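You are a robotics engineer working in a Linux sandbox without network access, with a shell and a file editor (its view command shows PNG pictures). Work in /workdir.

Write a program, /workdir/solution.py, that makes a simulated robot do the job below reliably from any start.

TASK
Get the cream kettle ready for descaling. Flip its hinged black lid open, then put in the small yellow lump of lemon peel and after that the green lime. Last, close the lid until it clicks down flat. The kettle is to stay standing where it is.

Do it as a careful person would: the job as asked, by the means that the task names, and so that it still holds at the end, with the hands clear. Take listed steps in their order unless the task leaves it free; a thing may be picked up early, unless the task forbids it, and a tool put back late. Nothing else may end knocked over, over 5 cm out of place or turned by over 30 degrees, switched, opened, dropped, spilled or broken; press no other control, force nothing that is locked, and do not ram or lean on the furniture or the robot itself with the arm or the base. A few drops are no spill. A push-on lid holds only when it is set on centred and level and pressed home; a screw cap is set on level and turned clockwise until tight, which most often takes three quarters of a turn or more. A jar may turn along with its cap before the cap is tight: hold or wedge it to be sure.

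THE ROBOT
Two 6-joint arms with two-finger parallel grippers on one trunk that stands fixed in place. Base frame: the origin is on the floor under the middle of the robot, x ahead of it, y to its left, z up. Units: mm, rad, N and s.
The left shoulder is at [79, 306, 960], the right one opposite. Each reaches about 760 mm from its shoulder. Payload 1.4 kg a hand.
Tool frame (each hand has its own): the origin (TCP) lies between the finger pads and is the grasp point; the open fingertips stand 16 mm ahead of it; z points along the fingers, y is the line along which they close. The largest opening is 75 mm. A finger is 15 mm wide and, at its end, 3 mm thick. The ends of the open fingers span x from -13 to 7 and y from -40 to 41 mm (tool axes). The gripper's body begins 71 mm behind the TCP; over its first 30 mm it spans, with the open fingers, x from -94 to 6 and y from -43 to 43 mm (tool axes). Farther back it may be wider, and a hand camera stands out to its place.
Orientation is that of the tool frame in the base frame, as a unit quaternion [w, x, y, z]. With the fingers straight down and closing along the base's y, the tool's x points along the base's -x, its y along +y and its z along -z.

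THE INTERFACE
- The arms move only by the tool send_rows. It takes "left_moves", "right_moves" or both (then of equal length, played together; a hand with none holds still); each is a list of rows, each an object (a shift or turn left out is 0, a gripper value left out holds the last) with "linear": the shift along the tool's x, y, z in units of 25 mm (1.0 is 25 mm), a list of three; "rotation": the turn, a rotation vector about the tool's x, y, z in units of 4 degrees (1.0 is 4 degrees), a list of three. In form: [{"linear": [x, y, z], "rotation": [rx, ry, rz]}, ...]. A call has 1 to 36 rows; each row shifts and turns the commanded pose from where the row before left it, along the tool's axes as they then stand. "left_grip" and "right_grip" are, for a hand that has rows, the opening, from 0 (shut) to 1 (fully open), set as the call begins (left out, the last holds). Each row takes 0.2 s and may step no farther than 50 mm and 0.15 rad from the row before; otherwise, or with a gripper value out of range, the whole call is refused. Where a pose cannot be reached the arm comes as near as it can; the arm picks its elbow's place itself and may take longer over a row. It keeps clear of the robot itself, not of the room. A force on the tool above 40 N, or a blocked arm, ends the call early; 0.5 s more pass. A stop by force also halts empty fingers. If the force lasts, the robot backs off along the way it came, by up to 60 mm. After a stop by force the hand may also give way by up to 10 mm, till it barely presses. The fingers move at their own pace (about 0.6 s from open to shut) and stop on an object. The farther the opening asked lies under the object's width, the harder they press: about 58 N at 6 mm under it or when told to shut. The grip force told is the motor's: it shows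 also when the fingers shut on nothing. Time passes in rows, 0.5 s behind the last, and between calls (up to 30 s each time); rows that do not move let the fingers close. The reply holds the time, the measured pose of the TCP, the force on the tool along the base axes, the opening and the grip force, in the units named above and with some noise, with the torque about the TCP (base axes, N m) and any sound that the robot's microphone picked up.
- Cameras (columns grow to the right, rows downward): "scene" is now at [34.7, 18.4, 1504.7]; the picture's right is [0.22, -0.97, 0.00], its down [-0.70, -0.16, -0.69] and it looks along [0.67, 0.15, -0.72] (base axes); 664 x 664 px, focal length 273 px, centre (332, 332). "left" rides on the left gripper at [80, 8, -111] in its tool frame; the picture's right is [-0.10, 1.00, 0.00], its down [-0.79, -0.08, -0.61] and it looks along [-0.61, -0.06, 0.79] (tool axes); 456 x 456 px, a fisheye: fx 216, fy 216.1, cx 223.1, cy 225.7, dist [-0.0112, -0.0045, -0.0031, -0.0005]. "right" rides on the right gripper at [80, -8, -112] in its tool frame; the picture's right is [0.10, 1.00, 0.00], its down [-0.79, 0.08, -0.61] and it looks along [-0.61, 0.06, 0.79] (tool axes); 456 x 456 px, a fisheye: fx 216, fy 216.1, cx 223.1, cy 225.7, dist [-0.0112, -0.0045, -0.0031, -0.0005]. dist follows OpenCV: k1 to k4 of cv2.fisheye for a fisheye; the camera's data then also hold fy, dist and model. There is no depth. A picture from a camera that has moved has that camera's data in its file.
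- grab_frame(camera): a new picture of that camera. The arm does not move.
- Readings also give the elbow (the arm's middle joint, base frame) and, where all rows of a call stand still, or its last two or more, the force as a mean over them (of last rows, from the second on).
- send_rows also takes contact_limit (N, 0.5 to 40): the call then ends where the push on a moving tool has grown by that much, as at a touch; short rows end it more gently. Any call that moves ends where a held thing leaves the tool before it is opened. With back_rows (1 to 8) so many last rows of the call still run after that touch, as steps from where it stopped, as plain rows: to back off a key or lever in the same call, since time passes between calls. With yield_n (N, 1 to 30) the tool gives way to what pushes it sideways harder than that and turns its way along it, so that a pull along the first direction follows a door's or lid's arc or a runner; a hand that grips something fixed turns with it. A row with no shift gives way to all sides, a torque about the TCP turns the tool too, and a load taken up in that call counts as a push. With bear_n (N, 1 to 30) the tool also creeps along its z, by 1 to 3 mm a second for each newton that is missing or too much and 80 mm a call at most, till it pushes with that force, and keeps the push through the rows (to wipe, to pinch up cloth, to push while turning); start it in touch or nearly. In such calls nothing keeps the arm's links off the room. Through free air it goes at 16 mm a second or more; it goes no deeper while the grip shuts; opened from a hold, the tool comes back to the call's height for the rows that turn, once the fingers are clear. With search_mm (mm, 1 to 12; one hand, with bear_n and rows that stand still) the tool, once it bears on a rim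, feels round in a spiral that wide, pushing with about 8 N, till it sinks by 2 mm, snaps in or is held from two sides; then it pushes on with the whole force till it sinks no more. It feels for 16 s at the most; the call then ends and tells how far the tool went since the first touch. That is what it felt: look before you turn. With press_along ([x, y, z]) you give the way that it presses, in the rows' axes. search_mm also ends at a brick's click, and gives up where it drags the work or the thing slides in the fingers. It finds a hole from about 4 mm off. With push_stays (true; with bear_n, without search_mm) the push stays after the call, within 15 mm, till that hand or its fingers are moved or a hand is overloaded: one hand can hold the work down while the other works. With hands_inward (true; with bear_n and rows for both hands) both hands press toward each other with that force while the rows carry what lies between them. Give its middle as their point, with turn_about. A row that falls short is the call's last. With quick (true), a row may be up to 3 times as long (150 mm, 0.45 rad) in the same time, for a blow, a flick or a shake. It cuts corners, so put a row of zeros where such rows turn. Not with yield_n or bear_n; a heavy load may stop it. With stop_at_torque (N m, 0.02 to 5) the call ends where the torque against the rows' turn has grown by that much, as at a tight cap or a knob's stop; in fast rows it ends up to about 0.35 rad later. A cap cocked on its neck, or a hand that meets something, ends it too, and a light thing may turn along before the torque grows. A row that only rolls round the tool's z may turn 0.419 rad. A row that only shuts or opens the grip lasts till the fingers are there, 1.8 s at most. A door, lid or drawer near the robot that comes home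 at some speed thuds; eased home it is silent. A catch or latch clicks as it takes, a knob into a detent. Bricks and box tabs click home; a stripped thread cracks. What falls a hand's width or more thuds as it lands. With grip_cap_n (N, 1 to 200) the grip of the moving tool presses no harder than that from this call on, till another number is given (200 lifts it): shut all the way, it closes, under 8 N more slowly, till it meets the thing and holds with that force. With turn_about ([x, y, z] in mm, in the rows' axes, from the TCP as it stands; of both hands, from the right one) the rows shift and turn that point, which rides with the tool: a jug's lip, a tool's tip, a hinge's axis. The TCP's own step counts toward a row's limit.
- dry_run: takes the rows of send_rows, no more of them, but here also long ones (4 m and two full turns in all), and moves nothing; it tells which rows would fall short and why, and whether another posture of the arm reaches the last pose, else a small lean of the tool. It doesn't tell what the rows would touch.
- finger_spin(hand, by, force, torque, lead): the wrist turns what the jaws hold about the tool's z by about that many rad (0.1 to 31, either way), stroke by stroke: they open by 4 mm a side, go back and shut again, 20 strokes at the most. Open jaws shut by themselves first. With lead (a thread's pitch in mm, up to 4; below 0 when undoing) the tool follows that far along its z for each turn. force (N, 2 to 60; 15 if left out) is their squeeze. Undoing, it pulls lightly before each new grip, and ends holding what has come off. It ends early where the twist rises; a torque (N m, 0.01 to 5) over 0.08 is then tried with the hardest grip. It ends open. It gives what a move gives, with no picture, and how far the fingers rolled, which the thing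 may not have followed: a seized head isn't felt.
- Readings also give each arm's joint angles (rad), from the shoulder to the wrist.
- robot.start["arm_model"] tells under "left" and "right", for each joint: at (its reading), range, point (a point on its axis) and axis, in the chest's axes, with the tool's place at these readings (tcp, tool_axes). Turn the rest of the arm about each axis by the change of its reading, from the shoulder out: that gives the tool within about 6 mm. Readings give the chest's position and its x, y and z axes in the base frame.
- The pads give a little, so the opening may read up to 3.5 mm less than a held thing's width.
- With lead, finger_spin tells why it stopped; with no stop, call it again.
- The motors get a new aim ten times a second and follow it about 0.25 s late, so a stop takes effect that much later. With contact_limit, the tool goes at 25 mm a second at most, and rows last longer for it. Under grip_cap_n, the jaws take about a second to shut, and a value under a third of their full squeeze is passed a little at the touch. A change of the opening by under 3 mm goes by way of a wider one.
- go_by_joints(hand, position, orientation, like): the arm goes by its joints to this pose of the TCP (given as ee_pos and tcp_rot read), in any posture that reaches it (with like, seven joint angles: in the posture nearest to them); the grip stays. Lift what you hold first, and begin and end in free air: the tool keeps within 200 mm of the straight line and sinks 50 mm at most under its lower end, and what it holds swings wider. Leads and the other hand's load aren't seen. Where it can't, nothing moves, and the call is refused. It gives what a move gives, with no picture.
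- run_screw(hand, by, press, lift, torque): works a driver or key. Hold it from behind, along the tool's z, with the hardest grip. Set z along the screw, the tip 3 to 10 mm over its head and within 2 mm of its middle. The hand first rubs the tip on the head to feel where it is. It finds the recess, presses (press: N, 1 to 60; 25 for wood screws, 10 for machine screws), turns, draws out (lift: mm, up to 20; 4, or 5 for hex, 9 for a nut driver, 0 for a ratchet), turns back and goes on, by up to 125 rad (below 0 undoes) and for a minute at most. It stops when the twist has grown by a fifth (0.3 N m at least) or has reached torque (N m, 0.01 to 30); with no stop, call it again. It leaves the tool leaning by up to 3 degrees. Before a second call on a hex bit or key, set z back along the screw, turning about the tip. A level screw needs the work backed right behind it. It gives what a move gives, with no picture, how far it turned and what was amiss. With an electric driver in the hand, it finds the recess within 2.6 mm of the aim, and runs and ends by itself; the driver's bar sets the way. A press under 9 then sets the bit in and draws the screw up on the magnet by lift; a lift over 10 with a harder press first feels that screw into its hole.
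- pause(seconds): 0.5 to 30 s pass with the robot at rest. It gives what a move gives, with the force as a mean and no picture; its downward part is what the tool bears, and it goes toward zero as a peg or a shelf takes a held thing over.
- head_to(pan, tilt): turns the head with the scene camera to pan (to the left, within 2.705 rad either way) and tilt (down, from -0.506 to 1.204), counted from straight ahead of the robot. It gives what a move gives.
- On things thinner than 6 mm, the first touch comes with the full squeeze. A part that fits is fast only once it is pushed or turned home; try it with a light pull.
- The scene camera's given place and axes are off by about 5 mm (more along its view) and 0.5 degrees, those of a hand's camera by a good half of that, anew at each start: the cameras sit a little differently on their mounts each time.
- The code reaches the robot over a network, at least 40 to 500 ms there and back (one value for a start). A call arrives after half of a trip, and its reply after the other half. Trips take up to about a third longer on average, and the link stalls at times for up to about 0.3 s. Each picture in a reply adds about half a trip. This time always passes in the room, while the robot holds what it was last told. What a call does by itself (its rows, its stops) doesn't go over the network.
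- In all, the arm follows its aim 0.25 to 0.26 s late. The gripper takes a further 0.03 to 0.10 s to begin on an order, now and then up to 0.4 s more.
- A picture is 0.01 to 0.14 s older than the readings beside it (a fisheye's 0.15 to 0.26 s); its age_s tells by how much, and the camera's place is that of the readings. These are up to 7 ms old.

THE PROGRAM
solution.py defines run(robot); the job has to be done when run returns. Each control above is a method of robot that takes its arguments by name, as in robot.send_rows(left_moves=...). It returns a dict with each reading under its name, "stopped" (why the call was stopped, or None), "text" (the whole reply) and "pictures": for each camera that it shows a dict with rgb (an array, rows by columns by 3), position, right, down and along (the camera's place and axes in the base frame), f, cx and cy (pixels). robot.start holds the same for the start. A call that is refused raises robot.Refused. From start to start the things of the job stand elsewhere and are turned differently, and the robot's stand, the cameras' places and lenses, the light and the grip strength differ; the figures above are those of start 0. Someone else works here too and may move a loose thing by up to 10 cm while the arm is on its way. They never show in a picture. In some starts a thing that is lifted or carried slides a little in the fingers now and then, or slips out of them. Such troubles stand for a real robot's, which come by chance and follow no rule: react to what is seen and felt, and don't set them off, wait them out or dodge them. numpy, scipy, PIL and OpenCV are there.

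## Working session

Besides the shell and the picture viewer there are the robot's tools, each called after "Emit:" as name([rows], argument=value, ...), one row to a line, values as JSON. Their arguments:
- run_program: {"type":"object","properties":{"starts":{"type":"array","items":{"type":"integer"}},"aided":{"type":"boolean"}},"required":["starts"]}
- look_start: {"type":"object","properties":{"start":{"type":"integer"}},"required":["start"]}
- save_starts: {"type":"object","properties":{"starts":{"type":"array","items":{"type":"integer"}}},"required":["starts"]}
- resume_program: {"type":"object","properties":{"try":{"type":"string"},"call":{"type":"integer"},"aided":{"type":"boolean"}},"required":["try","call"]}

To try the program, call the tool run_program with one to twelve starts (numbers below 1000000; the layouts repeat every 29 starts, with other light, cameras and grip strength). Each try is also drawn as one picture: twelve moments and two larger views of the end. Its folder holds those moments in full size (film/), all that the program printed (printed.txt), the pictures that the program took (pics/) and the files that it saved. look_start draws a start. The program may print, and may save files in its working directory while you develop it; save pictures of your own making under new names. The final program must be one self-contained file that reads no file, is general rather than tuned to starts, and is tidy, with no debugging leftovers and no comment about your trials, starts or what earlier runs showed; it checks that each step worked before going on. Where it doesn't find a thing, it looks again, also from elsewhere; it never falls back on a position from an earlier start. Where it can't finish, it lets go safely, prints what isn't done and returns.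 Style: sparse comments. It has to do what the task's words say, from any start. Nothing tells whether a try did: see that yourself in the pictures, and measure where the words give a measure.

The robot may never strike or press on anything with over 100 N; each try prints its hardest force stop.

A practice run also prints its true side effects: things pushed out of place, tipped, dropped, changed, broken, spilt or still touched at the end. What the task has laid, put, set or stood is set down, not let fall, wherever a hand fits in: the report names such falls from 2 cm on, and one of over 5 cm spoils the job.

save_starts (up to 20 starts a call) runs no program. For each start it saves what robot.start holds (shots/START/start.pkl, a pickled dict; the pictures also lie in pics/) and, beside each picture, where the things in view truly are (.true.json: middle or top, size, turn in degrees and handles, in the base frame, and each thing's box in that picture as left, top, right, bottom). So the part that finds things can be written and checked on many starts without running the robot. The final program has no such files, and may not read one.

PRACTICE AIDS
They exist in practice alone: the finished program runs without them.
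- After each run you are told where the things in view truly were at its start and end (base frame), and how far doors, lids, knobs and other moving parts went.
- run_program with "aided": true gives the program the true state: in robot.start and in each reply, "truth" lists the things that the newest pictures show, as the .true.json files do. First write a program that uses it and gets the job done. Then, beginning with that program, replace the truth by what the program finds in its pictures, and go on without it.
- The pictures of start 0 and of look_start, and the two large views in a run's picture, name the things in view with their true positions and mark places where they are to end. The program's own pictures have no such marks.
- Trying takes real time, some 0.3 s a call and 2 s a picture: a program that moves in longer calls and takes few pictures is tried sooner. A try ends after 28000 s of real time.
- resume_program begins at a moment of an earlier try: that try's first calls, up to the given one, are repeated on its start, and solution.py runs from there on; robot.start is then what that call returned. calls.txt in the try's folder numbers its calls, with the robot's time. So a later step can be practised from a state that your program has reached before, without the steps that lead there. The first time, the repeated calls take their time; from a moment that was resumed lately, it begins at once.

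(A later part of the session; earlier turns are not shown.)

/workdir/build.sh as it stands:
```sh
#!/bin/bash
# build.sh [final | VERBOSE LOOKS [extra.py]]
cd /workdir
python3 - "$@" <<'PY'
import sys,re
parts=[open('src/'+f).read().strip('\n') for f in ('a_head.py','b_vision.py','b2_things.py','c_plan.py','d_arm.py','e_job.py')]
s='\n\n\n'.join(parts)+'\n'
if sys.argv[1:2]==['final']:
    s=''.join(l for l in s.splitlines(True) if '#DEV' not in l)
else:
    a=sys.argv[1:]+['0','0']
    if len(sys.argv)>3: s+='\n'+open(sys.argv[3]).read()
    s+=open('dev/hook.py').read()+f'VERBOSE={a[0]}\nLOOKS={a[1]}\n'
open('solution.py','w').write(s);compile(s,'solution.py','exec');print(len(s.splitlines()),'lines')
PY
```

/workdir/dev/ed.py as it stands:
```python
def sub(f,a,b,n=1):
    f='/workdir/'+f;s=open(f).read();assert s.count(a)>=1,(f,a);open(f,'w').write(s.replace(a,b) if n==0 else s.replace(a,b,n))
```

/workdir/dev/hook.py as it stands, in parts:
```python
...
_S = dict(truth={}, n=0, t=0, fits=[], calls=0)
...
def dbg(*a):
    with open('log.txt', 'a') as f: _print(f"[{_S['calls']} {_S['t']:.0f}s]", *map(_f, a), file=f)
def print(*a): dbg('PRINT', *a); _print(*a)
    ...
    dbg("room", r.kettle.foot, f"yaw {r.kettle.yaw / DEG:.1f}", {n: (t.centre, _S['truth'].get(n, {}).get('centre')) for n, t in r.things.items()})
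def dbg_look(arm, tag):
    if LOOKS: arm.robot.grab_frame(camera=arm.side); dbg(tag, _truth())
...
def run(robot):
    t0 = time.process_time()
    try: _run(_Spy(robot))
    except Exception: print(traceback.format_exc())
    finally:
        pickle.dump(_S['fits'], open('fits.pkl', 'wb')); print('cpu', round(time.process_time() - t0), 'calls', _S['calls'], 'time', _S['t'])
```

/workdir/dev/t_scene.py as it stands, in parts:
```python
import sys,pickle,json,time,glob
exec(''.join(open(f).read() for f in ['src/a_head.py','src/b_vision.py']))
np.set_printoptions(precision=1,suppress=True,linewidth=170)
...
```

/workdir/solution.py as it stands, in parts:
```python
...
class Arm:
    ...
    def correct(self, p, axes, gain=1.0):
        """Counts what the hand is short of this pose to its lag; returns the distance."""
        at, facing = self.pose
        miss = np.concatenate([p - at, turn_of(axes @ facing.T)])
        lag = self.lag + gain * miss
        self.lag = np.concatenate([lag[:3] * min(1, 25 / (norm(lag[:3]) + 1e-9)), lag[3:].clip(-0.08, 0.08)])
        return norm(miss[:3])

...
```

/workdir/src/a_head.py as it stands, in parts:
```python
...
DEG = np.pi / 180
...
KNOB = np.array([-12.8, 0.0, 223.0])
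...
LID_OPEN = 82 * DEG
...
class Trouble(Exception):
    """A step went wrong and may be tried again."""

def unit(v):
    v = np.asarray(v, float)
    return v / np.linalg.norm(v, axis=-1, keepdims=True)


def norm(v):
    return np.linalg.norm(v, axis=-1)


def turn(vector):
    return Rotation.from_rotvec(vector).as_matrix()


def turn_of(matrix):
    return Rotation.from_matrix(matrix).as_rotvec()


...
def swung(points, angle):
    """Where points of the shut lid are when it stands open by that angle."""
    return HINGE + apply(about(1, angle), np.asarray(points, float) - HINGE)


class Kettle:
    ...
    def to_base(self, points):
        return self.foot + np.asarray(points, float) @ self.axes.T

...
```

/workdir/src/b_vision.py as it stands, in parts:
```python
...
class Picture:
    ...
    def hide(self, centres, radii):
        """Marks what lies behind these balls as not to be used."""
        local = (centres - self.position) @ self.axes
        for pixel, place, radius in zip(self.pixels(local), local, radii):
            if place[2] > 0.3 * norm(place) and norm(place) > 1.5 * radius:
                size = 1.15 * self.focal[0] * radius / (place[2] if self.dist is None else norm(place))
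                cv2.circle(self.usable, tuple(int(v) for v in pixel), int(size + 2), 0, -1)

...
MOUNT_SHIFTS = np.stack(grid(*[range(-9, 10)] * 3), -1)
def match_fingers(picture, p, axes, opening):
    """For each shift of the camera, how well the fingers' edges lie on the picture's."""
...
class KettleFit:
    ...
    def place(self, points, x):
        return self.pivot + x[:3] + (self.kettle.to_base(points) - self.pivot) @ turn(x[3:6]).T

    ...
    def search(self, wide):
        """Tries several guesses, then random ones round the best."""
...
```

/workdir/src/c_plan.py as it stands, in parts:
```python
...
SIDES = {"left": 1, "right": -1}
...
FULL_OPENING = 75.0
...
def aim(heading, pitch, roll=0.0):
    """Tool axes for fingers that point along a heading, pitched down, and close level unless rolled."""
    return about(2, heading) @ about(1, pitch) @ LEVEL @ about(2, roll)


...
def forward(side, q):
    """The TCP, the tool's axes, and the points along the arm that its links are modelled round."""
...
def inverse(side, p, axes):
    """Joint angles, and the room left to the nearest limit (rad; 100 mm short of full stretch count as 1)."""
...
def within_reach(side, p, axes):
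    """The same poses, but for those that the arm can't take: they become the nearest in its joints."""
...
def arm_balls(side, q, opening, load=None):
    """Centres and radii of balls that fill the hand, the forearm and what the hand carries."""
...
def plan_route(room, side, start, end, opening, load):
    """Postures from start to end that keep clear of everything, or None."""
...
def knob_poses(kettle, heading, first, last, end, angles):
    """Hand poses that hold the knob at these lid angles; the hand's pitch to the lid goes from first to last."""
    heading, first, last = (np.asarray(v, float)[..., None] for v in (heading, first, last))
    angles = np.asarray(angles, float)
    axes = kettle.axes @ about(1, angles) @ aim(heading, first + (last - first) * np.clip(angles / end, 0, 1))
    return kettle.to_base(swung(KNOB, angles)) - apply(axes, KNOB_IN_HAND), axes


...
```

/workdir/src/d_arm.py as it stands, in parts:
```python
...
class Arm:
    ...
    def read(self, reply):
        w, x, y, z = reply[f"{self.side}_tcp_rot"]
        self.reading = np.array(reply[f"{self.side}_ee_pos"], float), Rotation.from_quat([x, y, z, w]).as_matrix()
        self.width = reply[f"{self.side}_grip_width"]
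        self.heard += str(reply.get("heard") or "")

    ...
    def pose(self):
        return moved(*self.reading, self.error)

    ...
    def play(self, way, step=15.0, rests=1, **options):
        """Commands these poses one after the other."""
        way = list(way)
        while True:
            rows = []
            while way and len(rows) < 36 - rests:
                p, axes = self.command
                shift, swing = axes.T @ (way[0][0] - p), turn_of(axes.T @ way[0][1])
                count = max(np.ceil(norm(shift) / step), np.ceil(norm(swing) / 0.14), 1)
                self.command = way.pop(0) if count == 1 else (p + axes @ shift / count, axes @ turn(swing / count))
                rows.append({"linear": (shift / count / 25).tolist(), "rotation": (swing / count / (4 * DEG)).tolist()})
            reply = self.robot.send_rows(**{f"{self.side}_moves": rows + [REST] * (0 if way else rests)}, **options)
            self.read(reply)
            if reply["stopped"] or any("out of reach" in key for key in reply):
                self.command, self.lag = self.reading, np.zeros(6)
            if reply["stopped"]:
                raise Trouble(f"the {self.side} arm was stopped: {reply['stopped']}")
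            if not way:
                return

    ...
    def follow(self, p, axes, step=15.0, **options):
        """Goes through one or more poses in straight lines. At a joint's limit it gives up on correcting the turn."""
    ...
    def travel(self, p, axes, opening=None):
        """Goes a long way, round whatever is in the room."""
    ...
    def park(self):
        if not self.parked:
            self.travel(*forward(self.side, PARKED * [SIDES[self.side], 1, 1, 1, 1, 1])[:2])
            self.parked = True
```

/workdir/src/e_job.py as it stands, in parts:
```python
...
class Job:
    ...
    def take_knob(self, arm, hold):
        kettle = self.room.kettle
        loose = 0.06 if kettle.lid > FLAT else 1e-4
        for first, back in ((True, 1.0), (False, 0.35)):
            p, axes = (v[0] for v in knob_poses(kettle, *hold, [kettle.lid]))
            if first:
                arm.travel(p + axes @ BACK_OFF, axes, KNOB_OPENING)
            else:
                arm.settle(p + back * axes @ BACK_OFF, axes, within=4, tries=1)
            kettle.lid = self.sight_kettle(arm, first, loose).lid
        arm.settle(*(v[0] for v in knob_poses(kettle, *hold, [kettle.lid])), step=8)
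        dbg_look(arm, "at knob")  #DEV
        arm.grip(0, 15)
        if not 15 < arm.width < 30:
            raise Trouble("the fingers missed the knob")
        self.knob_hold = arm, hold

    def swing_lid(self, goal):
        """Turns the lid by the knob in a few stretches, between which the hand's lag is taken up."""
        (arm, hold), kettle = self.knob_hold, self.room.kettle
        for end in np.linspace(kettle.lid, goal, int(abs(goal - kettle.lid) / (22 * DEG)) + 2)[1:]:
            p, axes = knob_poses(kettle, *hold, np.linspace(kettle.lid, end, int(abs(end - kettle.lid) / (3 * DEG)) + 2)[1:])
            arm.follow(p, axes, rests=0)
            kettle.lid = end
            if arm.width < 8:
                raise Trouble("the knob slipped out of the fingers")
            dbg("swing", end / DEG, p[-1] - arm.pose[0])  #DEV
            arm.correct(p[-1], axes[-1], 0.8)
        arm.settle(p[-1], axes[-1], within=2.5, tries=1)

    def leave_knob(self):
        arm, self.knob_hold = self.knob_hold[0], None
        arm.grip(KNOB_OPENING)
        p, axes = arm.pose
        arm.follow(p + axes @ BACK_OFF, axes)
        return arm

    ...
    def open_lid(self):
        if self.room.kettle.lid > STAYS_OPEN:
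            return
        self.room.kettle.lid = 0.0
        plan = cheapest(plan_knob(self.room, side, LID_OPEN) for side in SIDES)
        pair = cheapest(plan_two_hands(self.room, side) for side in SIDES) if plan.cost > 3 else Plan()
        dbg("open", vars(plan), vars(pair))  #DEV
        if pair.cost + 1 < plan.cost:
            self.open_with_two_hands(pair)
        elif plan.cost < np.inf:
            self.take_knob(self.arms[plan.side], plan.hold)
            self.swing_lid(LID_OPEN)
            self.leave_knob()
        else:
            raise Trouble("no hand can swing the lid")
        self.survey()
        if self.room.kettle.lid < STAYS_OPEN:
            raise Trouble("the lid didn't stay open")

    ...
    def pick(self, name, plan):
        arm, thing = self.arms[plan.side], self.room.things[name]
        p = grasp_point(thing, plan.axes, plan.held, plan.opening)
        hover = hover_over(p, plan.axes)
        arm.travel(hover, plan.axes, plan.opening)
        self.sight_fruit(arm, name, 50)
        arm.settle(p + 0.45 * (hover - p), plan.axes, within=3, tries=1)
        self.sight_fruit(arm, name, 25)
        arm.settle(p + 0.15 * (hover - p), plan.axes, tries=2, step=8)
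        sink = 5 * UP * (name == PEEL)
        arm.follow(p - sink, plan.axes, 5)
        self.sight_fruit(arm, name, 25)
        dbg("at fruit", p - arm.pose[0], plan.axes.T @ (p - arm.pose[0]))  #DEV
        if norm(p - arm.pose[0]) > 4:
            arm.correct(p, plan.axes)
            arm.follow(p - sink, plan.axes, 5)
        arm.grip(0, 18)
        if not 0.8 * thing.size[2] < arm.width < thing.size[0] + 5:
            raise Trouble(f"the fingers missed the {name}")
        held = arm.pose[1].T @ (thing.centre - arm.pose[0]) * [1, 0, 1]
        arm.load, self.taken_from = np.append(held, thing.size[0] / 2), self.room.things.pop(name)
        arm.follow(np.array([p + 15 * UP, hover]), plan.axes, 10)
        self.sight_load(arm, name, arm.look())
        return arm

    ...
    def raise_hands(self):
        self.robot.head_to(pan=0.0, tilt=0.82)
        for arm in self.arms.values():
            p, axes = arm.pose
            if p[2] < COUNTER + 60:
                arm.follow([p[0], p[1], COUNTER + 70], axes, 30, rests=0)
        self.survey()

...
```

```bash
cd /workdir && cat > dev/lg.py <<'E'
import sys,re
# lg.py run [pattern]: log with the truth shown only when it changes
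pat=sys.argv[2] if len(sys.argv)>2 else '.'
last=None
for l in open(f'/workdir/runs/{sys.argv[1]}/log.txt'):
    l=l.rstrip();m=re.search(r' TRUE foot (.*yaw \S+)( lid \S+)?',l);ch=False
    if m:
        ch=m.group(1)!=last;last=m.group(1)
        l=l[:m.start()]+(' TRUE '+m.group(1) if ch else '')+(' T'+m.group(2).strip() if m.group(2) else '')
    if ' mount ' in l or ' room ' in l and 'room' not in pat: continue
    if ch or re.search(pat,l): print(re.sub(r'\s+',' ',l)[:200])
E
python3 dev/lg.py 019_start2 'open|close|knob|swing|PRINT|plan|rows'; echo;  python3 dev/lg.py 019_start3 'open|close|knob|swing|PRINT|plan|rows'
```

```text
[6 11s] survey q 0.86 shift [ 0.8 -1.4 0.8] turn [-0.1 0.2 -0.7] lid 1.5 TRUE [540. 134. 914.] yaw 90 Tlid -0.0
[6 11s] open {cost=0.04 side=left hold=(4.71 0.44 0.44 1.43)} {cost=inf}
[7 17s] left 19 rows [ 480.8 126. 1183.5] F [-2.8 2.7 -2.7] w 52.00
[16 26s] at knob Tlid -0.0
[17 29s] left 2 rows [ 545.5 127.1 1124.2] F [ 1.8 -1.6 0.7] w 23.20
[18 31s] swing 20.50 [-1.3 3.8 4.2]
[19 33s] swing 41.00 [-2.3 4.8 2.8]
[20 36s] swing 61.50 [-2.2 -5.2 0.1]
[21 38s] swing 82.00 [ 1.1 -2.7 0.3]
[24 41s] left 2 rows [ 542.9 219.5 1178.7] F [3.1 0.1 0.7] w 51.90
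[27 47s] survey q 0.78 shift [ 3.5 2.5 -3. ] turn [-0.1 0.1 0.8] lid 81.0 TRUE [546.4 145.5 914. ] yaw 100 Tlid 82.0
[27 47s] plan {cost=0.64 side=left axes=hpr[-21, 46, 0] held=[ 3.5 0. 11.5] opening=52.00}
[28 54s] left 17 rows [617.8 310.9 990.1] F [-6.5 0.8 -1.6] w 51.90
[39 66s] left 2 rows [660.7 288.8 920.1] F [-8.1 -0.1 0.8] w 30.00
[41 68s] plan {cost=1.40 side=left place=[-12. 0. 222.] axes=hpr[19, 0, 0] opening=40.90}
[51 89s] left 2 rows [ 555.7 133.2 1127.5] F [0.2 0. 1.1] w 40.90 thud
[55 101s] plan {cost=0.09 side=right axes=hpr[31, 50, 0] held=[-1. 0. 3.] opening=75.00}
[56 110s] right 21 rows [491.2 -40. 997.9] F [-5.5 -2.4 -1.8] w 74.80
[66 122s] right 2 rows [525.9 -4.7 944.6] F [-0.1 -0.1 1.3] w 43.60
[68 124s] plan {cost=1.29 side=right place=[ -4. 0. 234.] axes=hpr[61, 0, 0] opening=54.60}
[79 139s] right 2 rows [ 537.2 140.7 1161.5] F [2.3 1.5 0.8] w 54.60 thud
[83 149s] close {cost=0.05 side=left hold=(4.58 0.44 0.44 1.43)} {cost=inf}
[84 154s] left 20 rows [ 473.5 259.4 1190.3] F [0.7 0.1 1.8] w 51.90
[92 162s] at knob Tlid 81.9
[93 165s] left 2 rows [ 544.3 218.8 1174.8] F [0.6 0.3 1.6] w 23.40
[94 167s] swing 61.25 [ 1.5 -1. 0.4]
[95 169s] swing 40.83 [ 3.6 -1.5 0.2]
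[96 171s] swing 20.42 [ 4. -0.9 2.7]
[97 173s] left 7 rows [ 554.9 133.7 1126. ] F [-2.3 1. 3.1] w 23.50 click
[97 173s] swing 0.00 [ 3.6 -3.4 -1.2]
[100 176s] left 2 rows [ 556. 133.8 1127. ] F [-0.9 0.5 0.4] w 52.20
[102 178s] lid by left q 0.68 shift [ 9.1 -1.3 -14.3] turn [0.6 2.4 2.3] lid -1.0 TRUE [547.4 142.7 914. ] yaw 102 Tlid -0.0
[104 184s] PRINT Done: the lemon peel and the lime are in the kettle, and its lid is shut.
[104 184s] PRINT cpu 19 calls 104 time 184.20

[6 12s] survey q 0.92 shift [-1. -2.1 0.4] turn [ 0.1 -0. 0.4] lid 1.0 TRUE [414.2 -58.1 914. ] yaw -94 Tlid -0.0
[6 12s] open {cost=0.05 side=right hold=(1.70 0.52 0.52 1.43)} {cost=inf}
[7 20s] right 22 rows [ 356.7 -45.5 1190.1] F [-1.1 -4.3 -5.8] w 52.00
[13 28s] at knob Tlid -0.0
[14 32s] right 2 rows [ 419.6 -48. 1135.1] F [0.5 2. 4.1] w 23.50
[15 34s] swing 20.50 [-1.9 -2.7 4.3]
[16 36s] swing 41.00 [-2.8 -3.6 2.8]
[17 39s] swing 61.50 [-2. 4.1 -0.4]
[18 41s] swing 82.00 [ 0.3 0.9 -1. ]
[20 44s] right 2 rows [ 412.1 -139.1 1188.2] F [0.6 0. 0.2] w 52.20
[23 51s] survey q 0.91 shift [-1. -0.7 2.9] turn [-0. -0. 0.9] lid 82.3 TRUE [418.4 -64.5 914. ] yaw -100 Tlid 82.0
[23 51s] plan {cost=0.00 side=left axes=hpr[-11, 62, 0] held=[ 3.5 0. 11.5] opening=52.00}
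[24 62s] left 15 rows [482.1 223.2 999. ] F [-3.5 1.4 -1.6] w 51.60
[35 78s] left 2 rows [511.3 211. 930.8] F [-4. 0.6 2. ] w 30.00
[37 81s] plan {cost=0.85 side=left place=[ -4. 0. 222.] axes=hpr[-57, 8, 0] opening=41.00}
[47 99s] left 2 rows [ 411.2 -50.2 1145.6] F [-0.6 0. 0.3] w 41.30 thud
[51 109s] plan {cost=0.32 side=right axes=hpr[-14, 46, 0] held=[-1. 0. 3.] opening=75.00}
[52 123s] right 18 rows [ 605.1 -228.6 992.7] F [-6.3 -1.8 -1.9] w 75.10
[62 138s] right 2 rows [ 655.7 -238.7 933.9] F [-5.5 -0.8 -0.4] w 45.30
[64 141s] plan {cost=3.47 side=right place=[ -4. 0. 333.] axes=hpr[-2, 16, 0] opening=56.30}
[73 168s] right 2 rows [ 422.8 -66.7 1245.4] F [-0.6 0.7 0.2] w 56.70 thud
[77 178s] close {cost=0.09 side=right hold=(1.70 0.52 0.52 1.43)} {cost=inf}
[78 184s] right 21 rows [ 343.7 -177.2 1188.6] F [0.4 0.1 1. ] w 52.40
[87 195s] at knob Tlid 81.9
[88 199s] right 2 rows [ 405.9 -137.9 1187.7] F [1.4 0.2 0.3] w 23.30
[89 201s] swing 61.02 [ 0.6 -0. 0.6]
[90 204s] swing 40.68 [1.3 0.5 0.7]
[91 206s] swing 20.34 [2.1 1.7 0.1]
[92 208s] right 7 rows [ 419.2 -53.1 1138.5] F [-3.8 -3.3 0.3] w 23.30 click
[92 208s] swing 0.00 [ 2.7 2.9 -0.5]
[95 212s] right 2 rows [ 419.5 -53.7 1138.3] F [-1.2 -2.7 -2.7] w 52.30 (right hand out of reach, approached as far as the arm can)
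[99 222s] PRINT Done: the lemon peel and the lime are in the kettle, and its lid is shut.
[99 222s] PRINT cpu 31 calls 99 time 221.50
```

```bash
cd /workdir && python3 dev/lg.py 019_start2 'sight|survey' | head -5; cat > dev/x_swing.py <<'E'
import pickle
def run(robot):
    job=Job(robot);room=job.room;arm=job.arms['left'];job.arms['right'].parked=True
    arm.matches=[0]*4
    rec=REC
    room.kettle=kettle=Kettle(*rec['kettle']);x=np.array(rec['x'])
    arm.error=np.concatenate([-turn(-x[3:6]) @ x[:3], -x[3:6]])
    hold=(4.712389,25*DEG,25*DEG,LID_OPEN)
    p,axes=knob_poses(kettle,*hold,[0]);dbg('miss',p[0]-arm.pose[0],turn_of(axes[0]@arm.pose[1].T)/DEG)
    for a in range(3,84,4):
        p,axes=knob_poses(kettle,*hold,[a*DEG]);arm.follow(p,axes,rests=0)
        r=robot.grab_frame(camera='scene');T=_S['truth']
        dbg(a,p[0]-arm.pose[0],turn_of(axes[0]@arm.pose[1].T)/DEG,T['kettle']['centre'],T['kettle']['yaw'],T['kettle lid']['now'],np.array(robot.pause(seconds=.5)['left_force']),arm.width)
E
python3 - <<'E'
import pickle
F=pickle.load(open('/workdir/runs/019_start2/fits.pkl','rb'));r=F[2];print(r['call'],r['tag'])
open('/workdir/dev/x_swing.py','a').write(f"REC=dict(kettle={[list(map(float,r['kettle'][0])),r['kettle'][1],0.0]},x={r['x'].tolist()})\n")
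print(r['truth']['kettle'])
E
./build.sh 0 0 dev/x_swing.py
```

```text
[6 11s] survey q 0.86 shift [ 0.8 -1.4 0.8] turn [-0.1 0.2 -0.7] lid 1.5 TRUE [540. 134. 914.] yaw 90 Tlid -0.0
[8 17s] sight left q 0.65 shift [ 10.3 1.1 -15.4] turn [1.2 3.1 0.8] lid -0.0 Tlid -0.0
[11 21s] sight left q 0.71 shift [ 8.5 4.2 -14.7] turn [ 0.9 3.2 -0.1] lid -0.0 Tlid -0.0
[27 47s] survey q 0.78 shift [ 3.5 2.5 -3. ] turn [-0.1 0.1 0.8] lid 81.0 TRUE [546.4 145.5 914. ] yaw 100 Tlid 82.0
[29 54s] sight fruit lemon peel 0.05 [-0.2 8. 15.1] (1.08 1.00 0.89 0.69)
11 sight left
{'name': 'kettle', 'centre': [540.0, 165.0, 1012.0], 'size': [219.0, 156.0, 196.0], 'yaw': 90.0, 'tilt': 0, 'foot_top_z': [914.0, 1110.0], 'handles': [[540.0, 259.0, 1027.0]]}
1635 lines
```

Emit:
resume_program(try="019_start2", call=17, aided=true)

```text
start 2: the program ran to its end; ended at 74 s after 63 calls; force stops 0; side effects: kettle lid is still touched; picture: runs/020_start2/film.png
truly, at the start (base frame, mm): kettle lid middle [539.0, 137.0, 1113.0], turned to -0.0 degrees (shut 0.0, open 82.0); lemon peel middle [661.0, 289.0, 925.0], turned -175.0 degrees; kettle middle [540.0, 165.0, 1012.0], turned 90.0 degrees; lime middle [528.0, -16.0, 937.0], turned -157.0 degrees; carrot end middle [460.0, -146.0, 925.0], turned 0.0 degrees; top snack drawer middle [585.0, 115.0, 746.0], slid to 0.0 (shut 0.0, open 475.0)
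truly, at the end (base frame, mm): kettle lid middle [536.0, 195.0, 1171.0], turned to 82.0 degrees (shut 0.0, open 82.0); lemon peel middle [661.0, 289.0, 925.0], turned -175.0 degrees; kettle middle [539.0, 172.0, 1012.0], turned 95.0 degrees; lime middle [528.0, -16.0, 937.0], turned -157.0 degrees; carrot end middle [460.0, -146.0, 925.0], turned 0.0 degrees; blue dish cloth middle [752.0, -17.0, 915.0]
truly, parts that move: kettle lid turns from 0 (shut) to 82 (open) degrees: -0 at the start, -0 to 82 on the way, 82 at the end; top snack drawer slides from 0 (shut) to 475 (open) mm: 0 at the start, 0 to 0 on the way, 0 at the end
cpu 0 calls 63 time 74.0
```

```bash
cd /workdir && cat runs/020_start2/log.txt | cut -c1-200
```

```text
[0 0s] miss [-1.   0.6  4.6] [-0.1 -0.8  0.2]
[3 31s] 3 [-1.   1.2  5.7] [-0.7 -0.5  0.2] (540.00 165.00 1012.00) 90.00 2.20 [ 2.4 -1.1 -0.3] 23.20
[6 34s] 7 [-0.8  1.7  5.1] [-0.4 -0.5  0.3] (540.00 165.00 1012.00) 90.00 6.50 [ 3.  -2.2  1.4] 23.20
[9 36s] 11 [-1.   2.8  6.1] [-0.7 -0.5  0.3] (540.00 165.00 1012.00) 90.00 10.20 [ 2.1 -1.6  0.1] 23.20
[12 38s] 15 [-0.7  2.6  5. ] [ 0.  -0.4  0.4] (540.00 165.00 1012.00) 90.00 14.80 [ 5.4 -3.3  3.3] 23.20
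[15 40s] 19 [-1.2  3.4  4.8] [ 0.1 -0.4  0.4] (540.00 165.00 1012.00) 90.00 19.00 [ 5.  -2.7  1.9] 23.20
[18 42s] 23 [-1.1  4.1  5.1] [ 0.3 -0.5  0.7] (540.00 165.00 1012.00) 90.00 23.10 [ 5.2 -2.9  1.7] 23.20
[21 44s] 27 [-1.2  4.6  5. ] [-0.  -0.6  0.8] (540.00 165.00 1012.00) 90.00 27.20 [ 5.9 -2.3  2.5] 23.20
[24 47s] 31 [-1.4  4.7  4.4] [ 0.5 -0.3  0.8] (540.00 165.00 1012.00) 90.00 31.60 [ 5.1 -3.6  3.7] 23.20
[27 49s] 35 [-1.6  5.   4.4] [ 0.4 -0.5  0.7] (540.00 165.00 1012.00) 90.00 35.60 [ 7.2 -3.2  1.4] 23.20
[30 51s] 39 [-1.8  5.5  4.3] [ 0.5 -0.4  0.9] (540.00 166.00 1012.00) 90.00 39.70 [ 6.8 -3.2  1.5] 23.20
[33 53s] 43 [-2.   6.2  3.8] [ 0.4 -0.6  1. ] (540.00 166.00 1012.00) 90.00 43.90 [ 7.3 -4.1  2.9] 23.20
[36 55s] 47 [-1.9  5.6  3.5] [ 0.4 -0.5  0.7] (540.00 166.00 1012.00) 90.00 48.20 [ 4.8 -2.1  0.6] 23.20
[39 57s] 51 [-1.8  4.3  2.7] [ 0.5 -0.5  0.4] (540.00 167.00 1012.00) 91.00 53.20 [ 5.9 -2.8  2.4] 23.10
[42 59s] 55 [-2.2  4.1  2.6] [ 0.5 -0.4  0.2] (540.00 167.00 1012.00) 91.00 57.50 [ 6.6 -2.1  2.2] 23.10
[45 61s] 59 [-2.6  2.7  2.1] [ 0.4 -0.3  0.1] (540.00 167.00 1012.00) 92.00 62.60 [ 6.7 -2.1  2.6] 23.10
[48 64s] 63 [-2.5  1.4  2. ] [ 0.5 -0.2  0.1] (540.00 168.00 1012.00) 92.00 67.10 [ 5.9 -1.8  2.4] 23.10
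[51 66s] 67 [-2.7  1.3  2. ] [ 0.3 -0.2  0.2] (540.00 168.00 1012.00) 92.00 71.10 [ 6.2 -2.   2.7] 23.10
[54 68s] 71 [-2.4  1.4  2. ] [ 0.2 -0.2 -0. ] (539.00 169.00 1012.00) 93.00 75.50 [ 7.  -2.3  1.8] 23.10
[57 70s] 75 [-2.5  0.5  2.2] [ 0.1 -0.1 -0.3] (539.00 169.00 1012.00) 93.00 79.60 [ 6.6 -1.7  2.5] 23.10
[60 72s] 79 [-2.3  1.9  1.7] [-0.5  0.2 -0.1] (540.00 170.00 1012.00) 94.00 82.00 [ 6.  -2.6  1.9] 23.10
[63 74s] 83 [-1.2  3.3  0.5] [-0.8  0.4  0.2] (539.00 171.00 1012.00) 95.00 82.00 [ 5.1 -1.8  1.2] 23.20
[63 74s] PRINT cpu 0 calls 63 time 74.00
```

```bash
cd /workdir && python3 - <<'E'
exec(open('/workdir/dev/ed.py').read())
sub('src/d_arm.py','''            self.read(reply)
''','''            self.read(reply)
            dbg_joints(self, reply)  #DEV
''')
sub('dev/hook.py','def dbg_look','''def dbg_joints(arm, reply):
    _S.setdefault('joints', []).append((_S['calls'], arm.side, inverse(arm.side, *arm.command)[0], inverse(arm.side, *arm.reading)[0], np.array(reply[arm.side + '_joint angles']), arm.command, arm.reading, np.array(reply[arm.side + '_force'])))
def dbg_look''')
sub('dev/hook.py',"pickle.dump(_S['fits'], open('fits.pkl', 'wb'));","pickle.dump(_S['fits'], open('fits.pkl', 'wb')); pickle.dump(_S.get('joints'), open('joints.pkl', 'wb'));")
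E
cat > dev/x_joint.py <<'E'
def run(robot):
    job=Job(robot);job.raise_hands();room=job.room
    for side in SIDES:
        arm=job.arms[side]
        p,axes=np.array([400,250*SIDES[side],1180.]),aim(-20*DEG*SIDES[side],25*DEG)
        arm.travel(p,axes);q0=inverse(side,p,axes)[0]
        for j in range(6):
            for d in (0.06,0.05,0.04,0.02,-0.06,-0.05,-0.04,-0.02,0):
                q=q0.copy();q[j]+=d
                arm.play([forward(side,q)[:2]])
        arm.park()
E
./build.sh 0 0 dev/x_joint.py
```

```text
1635 lines
```

Emit:
run_program(starts=[2,0], aided=true)

```text
start 2: the program ran to its end; ended at 142 s after 118 calls; force stops 0; side effects: none; picture: runs/021_start2/film.png
truly, at the start (base frame, mm): kettle lid middle [539.0, 137.0, 1113.0], turned to -0.0 degrees (shut 0.0, open 82.0); lemon peel middle [661.0, 289.0, 925.0], turned -175.0 degrees; kettle middle [540.0, 165.0, 1012.0], turned 90.0 degrees; lime middle [528.0, -16.0, 937.0], turned -157.0 degrees; carrot end middle [460.0, -146.0, 925.0], turned 0.0 degrees; top snack drawer middle [585.0, 115.0, 746.0], slid to 0.0 (shut 0.0, open 475.0)
truly, at the end (base frame, mm): kettle lid middle [539.0, 137.0, 1113.0], turned to -0.0 degrees (shut 0.0, open 82.0); lemon peel middle [661.0, 289.0, 925.0], turned -175.0 degrees; kettle middle [540.0, 165.0, 1012.0], turned 90.0 degrees; lime middle [528.0, -16.0, 937.0], turned -157.0 degrees; carrot end middle [460.0, -146.0, 925.0], turned 0.0 degrees
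truly, parts that move: kettle lid turns from 0 (shut) to 82 (open) degrees: -0 at the start, -0 to -0 on the way, -0 at the end; top snack drawer slides from 0 (shut) to 475 (open) mm: 0 at the start, 0 to 0 on the way, 0 at the end
cpu 3 calls 118 time 141.6

start 0: the program ran to its end; ended at 145 s after 118 calls; force stops 0; side effects: none; picture: runs/021_start0/film.png
truly, at the start (base frame, mm): kettle lid middle [539.0, 141.0, 1113.0], turned to -0.0 degrees (shut 0.0, open 82.0); lemon peel middle [687.0, 300.0, 925.0], turned -94.0 degrees; kettle middle [540.0, 169.0, 1012.0], turned 90.0 degrees; lime middle [455.0, -43.0, 937.0], turned 169.0 degrees; carrot end middle [460.0, -142.0, 925.0], turned 0.0 degrees; kettle switch middle [637.0, 193.0, 936.0], turned to -0.0 degrees (shut 0.0, open 14.0); top snack drawer middle [585.0, 115.0, 746.0], slid to 0.0 (shut 0.0, open 475.0)
truly, at the end (base frame, mm): kettle lid middle [539.0, 141.0, 1113.0], turned to -0.0 degrees (shut 0.0, open 82.0); lemon peel middle [687.0, 300.0, 925.0], turned -94.0 degrees; kettle middle [540.0, 169.0, 1012.0], turned 90.0 degrees; lime middle [455.0, -43.0, 937.0], turned 169.0 degrees; carrot end middle [460.0, -142.0, 925.0], turned 0.0 degrees
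truly, parts that move: kettle lid turns from 0 (shut) to 82 (open) degrees: -0 at the start, -0 to -0 on the way, -0 at the end; kettle switch turns from 0 (shut) to 14 (open) degrees: -0 at the start, -0 to -0 on the way, -0 at the end; top snack drawer slides from 0 (shut) to 475 (open) mm: 0 at the start, 0 to 0 on the way, 0 at the end
cpu 3 calls 118 time 144.9
```

```bash
cd /workdir && python3 - <<'E'
import pickle,numpy as np
np.set_printoptions(precision=1,suppress=True,linewidth=200)
for s in (2,0):
    J=pickle.load(open(f'runs/021_start{s}/joints.pkl','rb'))
    for side in ('left','right'):
        K=[j for j in J if j[1]==side];K=K[-56:-1];print(s,side,'at arrival',1000*(K[0][3]-K[0][2]))
        for j in range(6):
            print('  joint',j,np.array([1000*(k[3]-k[2])[j] for k in K[1+9*j:10+9*j]]))
E
```

```text
2 left at arrival [ 2.8  4.6 -3.4 11.8  4.4 -1.7]
  joint 0 [-3.8  0.6  0.1  4.7 -0.9 -5.9 -0.9 -1.2 -0.9]
  joint 1 [-9.   0.5  6.   6.8  2.6 -5.9 -5.  -2.6 -6.6]
  joint 2 [-13.   -2.8   4.1   5.6   9.1  -1.5 -10.1 -13.9  -8.1]
  joint 3 [ -0.   10.1  15.1  11.8   8.9  -0.8  -4.4  -9.4 -13.8]
  joint 4 [-11.    3.9   9.9   8.2   9.2   0.2   3.8  -8.1  -1.2]
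  joint 5 [-9.  -0.3  6.5 10.9  3.6 -5.7 -7.8 -4.2 -7.8]
2 right at arrival [ -0.4   7.  -12.5  10.   -6.4   8.4]
  joint 0 [ 0.8  3.1  4.3  0.6  1.7 -1.2  0.8 -0.4  0.2]
  joint 1 [-3.4  6.9  7.7 13.9  7.4 -2.5 -4.6 -7.5 -6. ]
  joint 2 [ -1.    6.7  11.7  11.4   8.4  -0.7  -7.7  -6.2 -13.6]
  joint 3 [-8.6  0.8  9.8  7.9 16.   5.6  1.8 -1.9 -9.2]
  joint 4 [-4.2  5.2  7.4  5.4  6.5 -5.6 -9.1 -2.1 -8.3]
  joint 5 [-4.9  3.4  7.7 10.7  8.5 -0.2 -5.7 -5.7 -5.8]
0 left at arrival [  0.4   6.1  -4.8   8.2   9.  -11.2]
  joint 0 [-10.3  -2.8  -3.7  -4.2   6.    2.2  -1.1  -4.9  -5.3]
  joint 1 [ -9.9  -0.4   7.    1.1   0.   -9.7  -9.  -13.5 -11. ]
  joint 2 [ 5.8  7.4  8.8 15.2  6.3  1.4  1.3 -0.7 -1.1]
  joint 3 [ -5.9   4.5   7.    7.6   4.5  -3.9 -10.5 -14.1  -8.5]
  joint 4 [-6.   4.6 12.2 14.2 16.2  7.6  9.5  6.2  0. ]
  joint 5 [-11.    0.3   6.8   1.2   4.8  -5.7  -4.2  -6.2  -2.2]
0 right at arrival [-1.8  6.6 -4.9 10.  -5.   9.6]
  joint 0 [ -2.4   4.4   5.2   7.3   5.7  -3.    2.7  -3.7 -11.4]
  joint 1 [-5.9  4.3  7.5  6.4  4.9 -4.9 -6.4 -5.6 -7.2]
  joint 2 [ 0.7  9.3  5.9  6.3  1.9 -7.7 -5.2 -4.6 -4.5]
  joint 3 [ -3.9  -0.3   6.4  10.5   9.2   2.8  -2.5 -10.3  -8.5]
  joint 4 [-5.7 -0.3 -0.1 -1.4  0.4 -3.  -4.7 -7.3 -8.5]
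  joint 5 [ -7.7  -0.    6.7  11.2  10.5   0.7  -2.3  -5.5 -12.5]
```

```bash
cd /workdir && cat > src/d_arm.py <<'E'
# ---------------------------------------------------------------- moving an arm

PARKED = np.array([0.7, -0.1, 1.6, 1.1, 0.0, 0.0])
# Friction keeps each moving joint about this far behind its aim.
TRAIL = np.array([2.0, 5.5, 5.5, 7.5, 4.5, 5.5]) / 1000
REST = {"linear": [0.0, 0.0, 0.0]}


def moved(p, axes, change):
    return p + change[:3], turn(change[3:]) @ axes


def in_steps(pose, way, step):
    for p, axes in way:
        change = np.concatenate([p - pose[0], turn_of(axes @ pose[1].T)])
        count = int(max(norm(change[:3]) / step, norm(change[3:]) / 0.145)) + 1
        yield from (moved(*pose, change * k / count) for k in range(1, count + 1))
        pose = p, axes


class Arm:
    """Takes true poses, and allows for the error of its readings and for its lag behind the command."""

    def __init__(self, robot, side, room):
        self.robot, self.side, self.room = robot, side, room
        self.error, self.lead, self.lag = np.zeros(6), np.zeros(6), np.zeros(6)
        self.load, self.parked, self.heard = None, False, ""
        self.read(robot.start)
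        self.command, self.goal = self.reading, self.joints
        self.matches, self.mount = [], np.zeros(3)
        if side in robot.start["pictures"]:
            self.find_mount(Picture(robot.start["pictures"][side]))

    def read(self, reply):
        w, x, y, z = reply[f"{self.side}_tcp_rot"]
        self.reading = np.array(reply[f"{self.side}_ee_pos"], float), Rotation.from_quat([x, y, z, w]).as_matrix()
        self.joints = inverse(self.side, *self.reading)[0]
        self.width = reply[f"{self.side}_grip_width"]
        self.heard += str(reply.get("heard") or "")

    @property
    def pose(self):
        return moved(*self.reading, self.error)

    def balls(self):
        centres, radii = arm_balls(self.side, self.joints, self.width, self.load)
        return self.pose[0] + (centres - self.reading[0]) @ turn(self.error[3:]).T, radii

    def find_mount(self, picture):
        """Learns from the first few pictures of the open fingers how far the camera sits off its given place."""
        if self.load is None and self.width > 45 and len(self.matches) < 4:
            self.matches.append(match_fingers(picture, *self.reading, self.width))
            scores = np.mean(self.matches, 0)
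            weights = np.exp((scores - scores.max()) / 0.025)
            self.mount = weights @ MOUNT_SHIFTS / weights.sum()
            dbg("mount", self.side, self.mount, scores.max())  #DEV

    def look(self):
        picture = Picture(self.robot.grab_frame(camera=self.side)["pictures"][self.side])
        self.find_mount(picture)
        picture.position += self.reading[1] @ self.mount
        picture.hide(*arm_balls(self.side, self.joints, self.width, self.load))
        for other in self.room.arms.values():
            if other is not self:
                centres, radii = other.balls()
                picture.hide(self.reading[0] + (centres - self.pose[0]) @ turn(self.error[3:]), radii + 3)
        return picture

    def play(self, way, rests=1, **options):
        """Commands these poses one after the other, a row each where they are near enough."""
        way = list(way)
        while True:
            way, rows = list(in_steps(self.command, way, 49)), []
            while way and len(rows) < 36 - rests:
                (p, axes), self.command = self.command, way.pop(0)
                rows.append({"linear": (axes.T @ (self.command[0] - p) / 25).tolist(),
                             "rotation": (turn_of(axes.T @ self.command[1]) / (4 * DEG)).tolist()})
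            reply = self.robot.send_rows(**{f"{self.side}_moves": rows + [REST] * (0 if way else rests)}, **options)
            self.read(reply)
            dbg_joints(self, reply)  #DEV
            if reply["stopped"] or any("out of reach" in key for key in reply):
                self.command, self.lead, self.lag = self.reading, np.zeros(6), np.zeros(6)
            if reply["stopped"]:
                raise Stopped(f"the {self.side} arm was stopped: {reply['stopped']}")
            if not way:
                return

    def grip(self, opening, force=25.0):
        self.play([], rests=2, grip_cap_n=force, **{f"{self.side}_grip": opening / FULL_OPENING})

    def drive(self, postures, **options):
        """Goes through postures, each joint's aim leading it the way that it moves."""
        aims = []
        for before, posture in zip([self.joints, *postures], postures):
            self.lead = np.clip(self.lead + 3 * (posture - before), -TRAIL, TRAIL)
            aims.append(posture + self.lead + self.lag)
        self.goal, self.parked = postures[-1], False
        self.play(zip(*within_reach(self.side, *forward(self.side, np.array(aims))[:2])), **options)

    def follow(self, p, axes, step=15.0, **options):
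        """Goes through one or more poses in straight lines. At a joint's limit it gives up on correcting the turn."""
        p = np.reshape(p, (-1, 3))
        axes = np.broadcast_to(axes, (len(p), 3, 3))
        for share in (1, 0.7, 0.35, 0):
            places, turned = moved(p, axes, -self.error * [1, 1, 1, share, share, share])
            if inverse(self.side, places, turned)[1].min() > 0.02:
                break
        places, turned = map(np.array, zip(*in_steps(self.reading, zip(places, turned), step)))
        self.drive(inverse(self.side, *within_reach(self.side, places, turned))[0], **options)

    def settle(self, p, axes, within=1.5, tries=3, step=15.0):
        self.follow(p, axes, step)
        for _ in range(tries):
            dbg("settle", p - self.pose[0])  #DEV
            if norm(p - self.pose[0]) < within:
                break
            self.lag = np.clip(self.lag + self.goal - self.joints, -0.03, 0.03)
            self.follow(p, axes, step)

    def travel(self, p, axes, opening=None):
        """Goes a long way, round whatever is in the room."""
        options = {} if opening is None else {f"{self.side}_grip": opening / FULL_OPENING}
        start, end = inverse(self.side, *self.pose)[0], inverse(self.side, p, axes)[0]
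        corners = plan_route(self.room, self.side, start, end, max(self.width, opening or 0), self.load)
        if corners is None:
            raise Trouble(f"there is no clear way for the {self.side} arm")
        q = np.concatenate([np.linspace(a, b, 60, endpoint=False) for a, b in zip(corners, corners[1:])] + [[end]])
        places, turned, _ = forward(self.side, q)
        swings = Rotation.from_matrix(np.swapaxes(turned[:-1], 1, 2) @ turned[1:]).magnitude()
        rows = np.concatenate([[0], np.cumsum(np.maximum(norm(np.diff(places, axis=0)) / 36, swings / 0.12))])
        share = np.linspace(0, 1, int(1.3 * rows[-1]) + 3)[1:, None]
        eased = (share - 0.3 * np.sin(2 * np.pi * share) / (2 * np.pi)) * rows[-1]
        q = np.hstack([np.interp(eased, rows, joint) for joint in q.T]) + (self.joints - start) * (1 - share) ** 2
        self.error, self.lag = np.zeros(6), np.zeros(6)
        self.drive(q, **options)
        if norm(self.pose[0] - p) > 45:
            raise Trouble(f"the {self.side} hand didn't get there")

    def park(self):
        if not self.parked:
            self.travel(*forward(self.side, PARKED * [SIDES[self.side], 1, 1, 1, 1, 1])[:2])
            self.parked = True
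E
python3 - <<'E'
exec(open('/workdir/dev/ed.py').read())
sub('src/a_head.py','''def unit(v):''','''class Stopped(Trouble):
    """A move was ended early, by force or by the loss of what the hand held."""


def unit(v):''')
f='src/e_job.py'
s=open('/workdir/'+f).read()
a=s.index('        self.knob_hold = arm, hold\n');b=s.index('    def leave_knob')
s=s[:a]+'''        self.knob_hold = arm, hold

    def swing_lid(self, goal):
        """Turns the lid by the knob, which keeps the place in the fingers that it has now."""
        (arm, hold), kettle = self.knob_hold, self.room.kettle
        angles = np.linspace(kettle.lid, goal, int(abs(goal - kettle.lid) / (3 * DEG)) + 2)
        knobs, axes = kettle.to_base(swung(KNOB, angles)), knob_poses(kettle, *hold, angles)[1]
        turns = axes @ axes[0].T
        arm.follow(knobs + turns @ (arm.pose[0] - knobs[0]), turns @ arm.pose[1])
        kettle.lid = goal
        dbg("swing", goal / DEG, knobs[-1] + turns[-1] @ (p0 - knobs[0]) - arm.pose[0])  #DEV
        if arm.width < 8:
            raise Trouble("the knob slipped out of the fingers")

'''+s[b:]
s=s.replace("        turns = axes @ axes[0].T\n","        turns = axes @ axes[0].T\n        p0 = arm.pose[0]  #DEV\n")
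open('/workdir/'+f,'w').write(s)
sub(f,'''            arm.correct(p, plan.axes)
''','')
sub(f,"self.swing_lid(LID_OPEN)","self.swing_lid(LID_OPEN - DEG)")
E
./build.sh 0 1
```

```text
1637 lines
```

Emit:
run_program(starts=[2,3,7,4], aided=true)

```text
start 2: the program ran to its end; ended at 162 s after 84 calls; force stops 0; side effects: none; picture: runs/022_start2/film.png
truly, at the start (base frame, mm): kettle lid middle [539.0, 137.0, 1113.0], turned to -0.0 degrees (shut 0.0, open 82.0); lemon peel middle [661.0, 289.0, 925.0], turned -175.0 degrees; kettle middle [540.0, 165.0, 1012.0], turned 90.0 degrees; lime middle [528.0, -16.0, 937.0], turned -157.0 degrees; carrot end middle [460.0, -146.0, 925.0], turned 0.0 degrees; top snack drawer middle [585.0, 115.0, 746.0], slid to 0.0 (shut 0.0, open 475.0)
truly, at the end (base frame, mm): kettle lid middle [542.0, 141.0, 1113.0], turned to -0.0 degrees (shut 0.0, open 82.0); kettle middle [540.0, 169.0, 1012.0], turned 94.0 degrees; carrot end middle [460.0, -146.0, 925.0], turned 0.0 degrees
truly, parts that move: kettle lid turns from 0 (shut) to 82 (open) degrees: -0 at the start, -0 to 82 on the way, -0 at the end; top snack drawer slides from 0 (shut) to 475 (open) mm: 0 at the start, 0 to 0 on the way, 0 at the end; kettle switch turns from 0 (shut) to 14 (open) degrees: 0 at the start, 0 to 0 on the way, 0 at the end; top utensil drawer slides from 0 (shut) to 475 (open) mm: 0 at the start, 0 to 0 on the way, 0 at the end; spinner basket turns from 0 (shut) to 360 (open) degrees: 0 at the start, 0 to 0 on the way, 0 at the end; salad spinner crank turns from 0 (shut) to 360 (open) degrees: 0 at the start, 0 to 0 on the way, 0 at the end; salad spinner lid turns from 0 (shut) to 100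 (open) degrees: -0 at the start, -0 to -0 on the way, -0 at the end
Done: the lemon peel and the lime are in the kettle, and its lid is shut.
cpu 17 calls 84 time 162.0

start 3: the program ran to its end; ended at 207 s after 88 calls; force stops 0; side effects: none; picture: runs/022_start3/film.png
truly, at the start (base frame, mm): kettle lid middle [414.0, -61.0, 1113.0], turned to -0.0 degrees (shut 0.0, open 82.0); lemon peel middle [510.0, 208.0, 925.0], turned 170.0 degrees; kettle middle [412.0, -89.0, 1012.0], turned -94.0 degrees; lime middle [646.0, -239.0, 937.0], turned -38.0 degrees; carrot end middle [460.0, -362.0, 925.0], turned 0.0 degrees; kettle switch middle [314.0, -107.0, 936.0], turned to -0.0 degrees (shut 0.0, open 14.0); top snack drawer middle [585.0, 115.0, 746.0], slid to 0.0 (shut 0.0, open 475.0)
truly, at the end (base frame, mm): kettle lid middle [415.0, -62.0, 1113.0], turned to -0.0 degrees (shut 0.0, open 82.0); lemon peel middle [436.0, -112.0, 953.0], turned 56.0 degrees; kettle middle [412.0, -90.0, 1012.0], turned -94.0 degrees; carrot end middle [460.0, -362.0, 925.0], turned 0.0 degrees; kettle switch middle [314.0, -107.0, 936.0], turned to 0.0 degrees (shut 0.0, open 14.0)
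truly, parts that move: kettle lid turns from 0 (shut) to 82 (open) degrees: -0 at the start, -0 to 82 on the way, -0 at the end; kettle switch turns from 0 (shut) to 14 (open) degrees: -0 at the start, -0 to -0 on the way, 0 at the end; top snack drawer slides from 0 (shut) to 475 (open) mm: 0 at the start, 0 to 0 on the way, 0 at the end; spinner basket turns from 0 (shut) to 360 (open) degrees: 0 at the start, 0 to 0 on the way, 0 at the end; salad spinner crank turns from 0 (shut) to 360 (open) degrees: 0 at the start, 0 to 0 on the way, 0 at the end; salad spinner lid turns from 0 (shut) to 100 (open) degrees: -0 at the start, -0 to -0 on the way, -0 at the end
Done: the lemon peel and the lime are in the kettle, and its lid is shut.
cpu 28 calls 88 time 206.0

start 7: the program ran to its end; ended at 181 s after 84 calls; force stops 0; side effects: none; picture: runs/022_start7/film.png
truly, at the start (base frame, mm): kettle lid middle [579.0, -47.0, 1113.0], turned to -0.0 degrees (shut 0.0, open 82.0); lemon peel middle [677.0, 252.0, 925.0], turned -126.0 degrees; kettle middle [558.0, -66.0, 1012.0], turned -136.0 degrees; lime middle [678.0, -276.0, 937.0], turned 124.0 degrees; carrot end middle [560.0, -264.0, 925.0], turned 0.0 degrees; kettle switch middle [474.0, -14.0, 936.0], turned to -0.0 degrees (shut 0.0, open 14.0); top snack drawer middle [685.0, 115.0, 746.0], slid to 0.0 (shut 0.0, open 475.0)
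truly, at the end (base frame, mm): kettle lid middle [579.0, -47.0, 1113.0], turned to -0.0 degrees (shut 0.0, open 82.0); kettle middle [559.0, -66.0, 1012.0], turned -136.0 degrees; carrot end middle [560.0, -264.0, 925.0], turned 0.0 degrees
truly, parts that move: kettle lid turns from 0 (shut) to 82 (open) degrees: -0 at the start, -0 to 82 on the way, -0 at the end; kettle switch turns from 0 (shut) to 14 (open) degrees: -0 at the start, -0 to -0 on the way, 0 at the end; top snack drawer slides from 0 (shut) to 475 (open) mm: 0 at the start, 0 to 0 on the way, 0 at the end; salad spinner crank turns from 0 (shut) to 360 (open) degrees: 0 at the start, 0 to 0 on the way, 0 at the end; salad spinner lid turns from 0 (shut) to 100 (open) degrees: -0 at the start, -0 to -0 on the way, -0 at the end; spinner basket turns from 0 (shut) to 360 (open) degrees: 0 at the start, 0 to 0 on the way, 0 at the end
Done: the lemon peel and the lime are in the kettle, and its lid is shut.
cpu 28 calls 84 time 180.6

start 4: the program ran to its end; ended at 221 s after 97 calls; force stops 0; side effects: none; picture: runs/022_start4/film.png
truly, at the start (base frame, mm): kettle lid middle [501.0, 3.0, 1113.0], turned to -0.0 degrees (shut 0.0, open 82.0); lemon peel middle [530.0, 138.0, 925.0], turned 88.0 degrees; kettle middle [529.0, 5.0, 1012.0], turned 5.0 degrees; lime middle [609.0, -224.0, 937.0], turned -155.0 degrees; carrot end middle [460.0, -231.0, 925.0], turned 0.0 degrees; top snack drawer middle [585.0, 65.0, 746.0], slid to 0.0 (shut 0.0, open 475.0); kettle switch middle [561.0, -90.0, 936.0], turned to -0.0 degrees (shut 0.0, open 14.0)
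truly, at the end (base frame, mm): kettle lid middle [501.0, 5.0, 1113.0], turned to -0.0 degrees (shut 0.0, open 82.0); kettle middle [528.0, 13.0, 1012.0], turned 18.0 degrees; carrot end middle [460.0, -231.0, 925.0], turned 0.0 degrees
truly, parts that move: kettle lid turns from 0 (shut) to 82 (open) degrees: -0 at the start, -0 to 82 on the way, -0 at the end; top snack drawer slides from 0 (shut) to 475 (open) mm: 0 at the start, 0 to 0 on the way, 0 at the end; kettle switch turns from 0 (shut) to 14 (open) degrees: -0 at the start, -0 to -0 on the way, 0 at the end; salad spinner crank turns from 0 (shut) to 360 (open) degrees: 0 at the start, 0 to 0 on the way, 0 at the end; salad spinner lid turns from 0 (shut) to 100 (open) degrees: -0 at the start, -0 to -0 on the way, -0 at the end; spinner basket turns from 0 (shut) to 360 (open) degrees: 0 at the start, 0 to 0 on the way, 0 at the end
Done: the lemon peel and the lime are in the kettle, and its lid is shut.
cpu 25 calls 97 time 220.4
```

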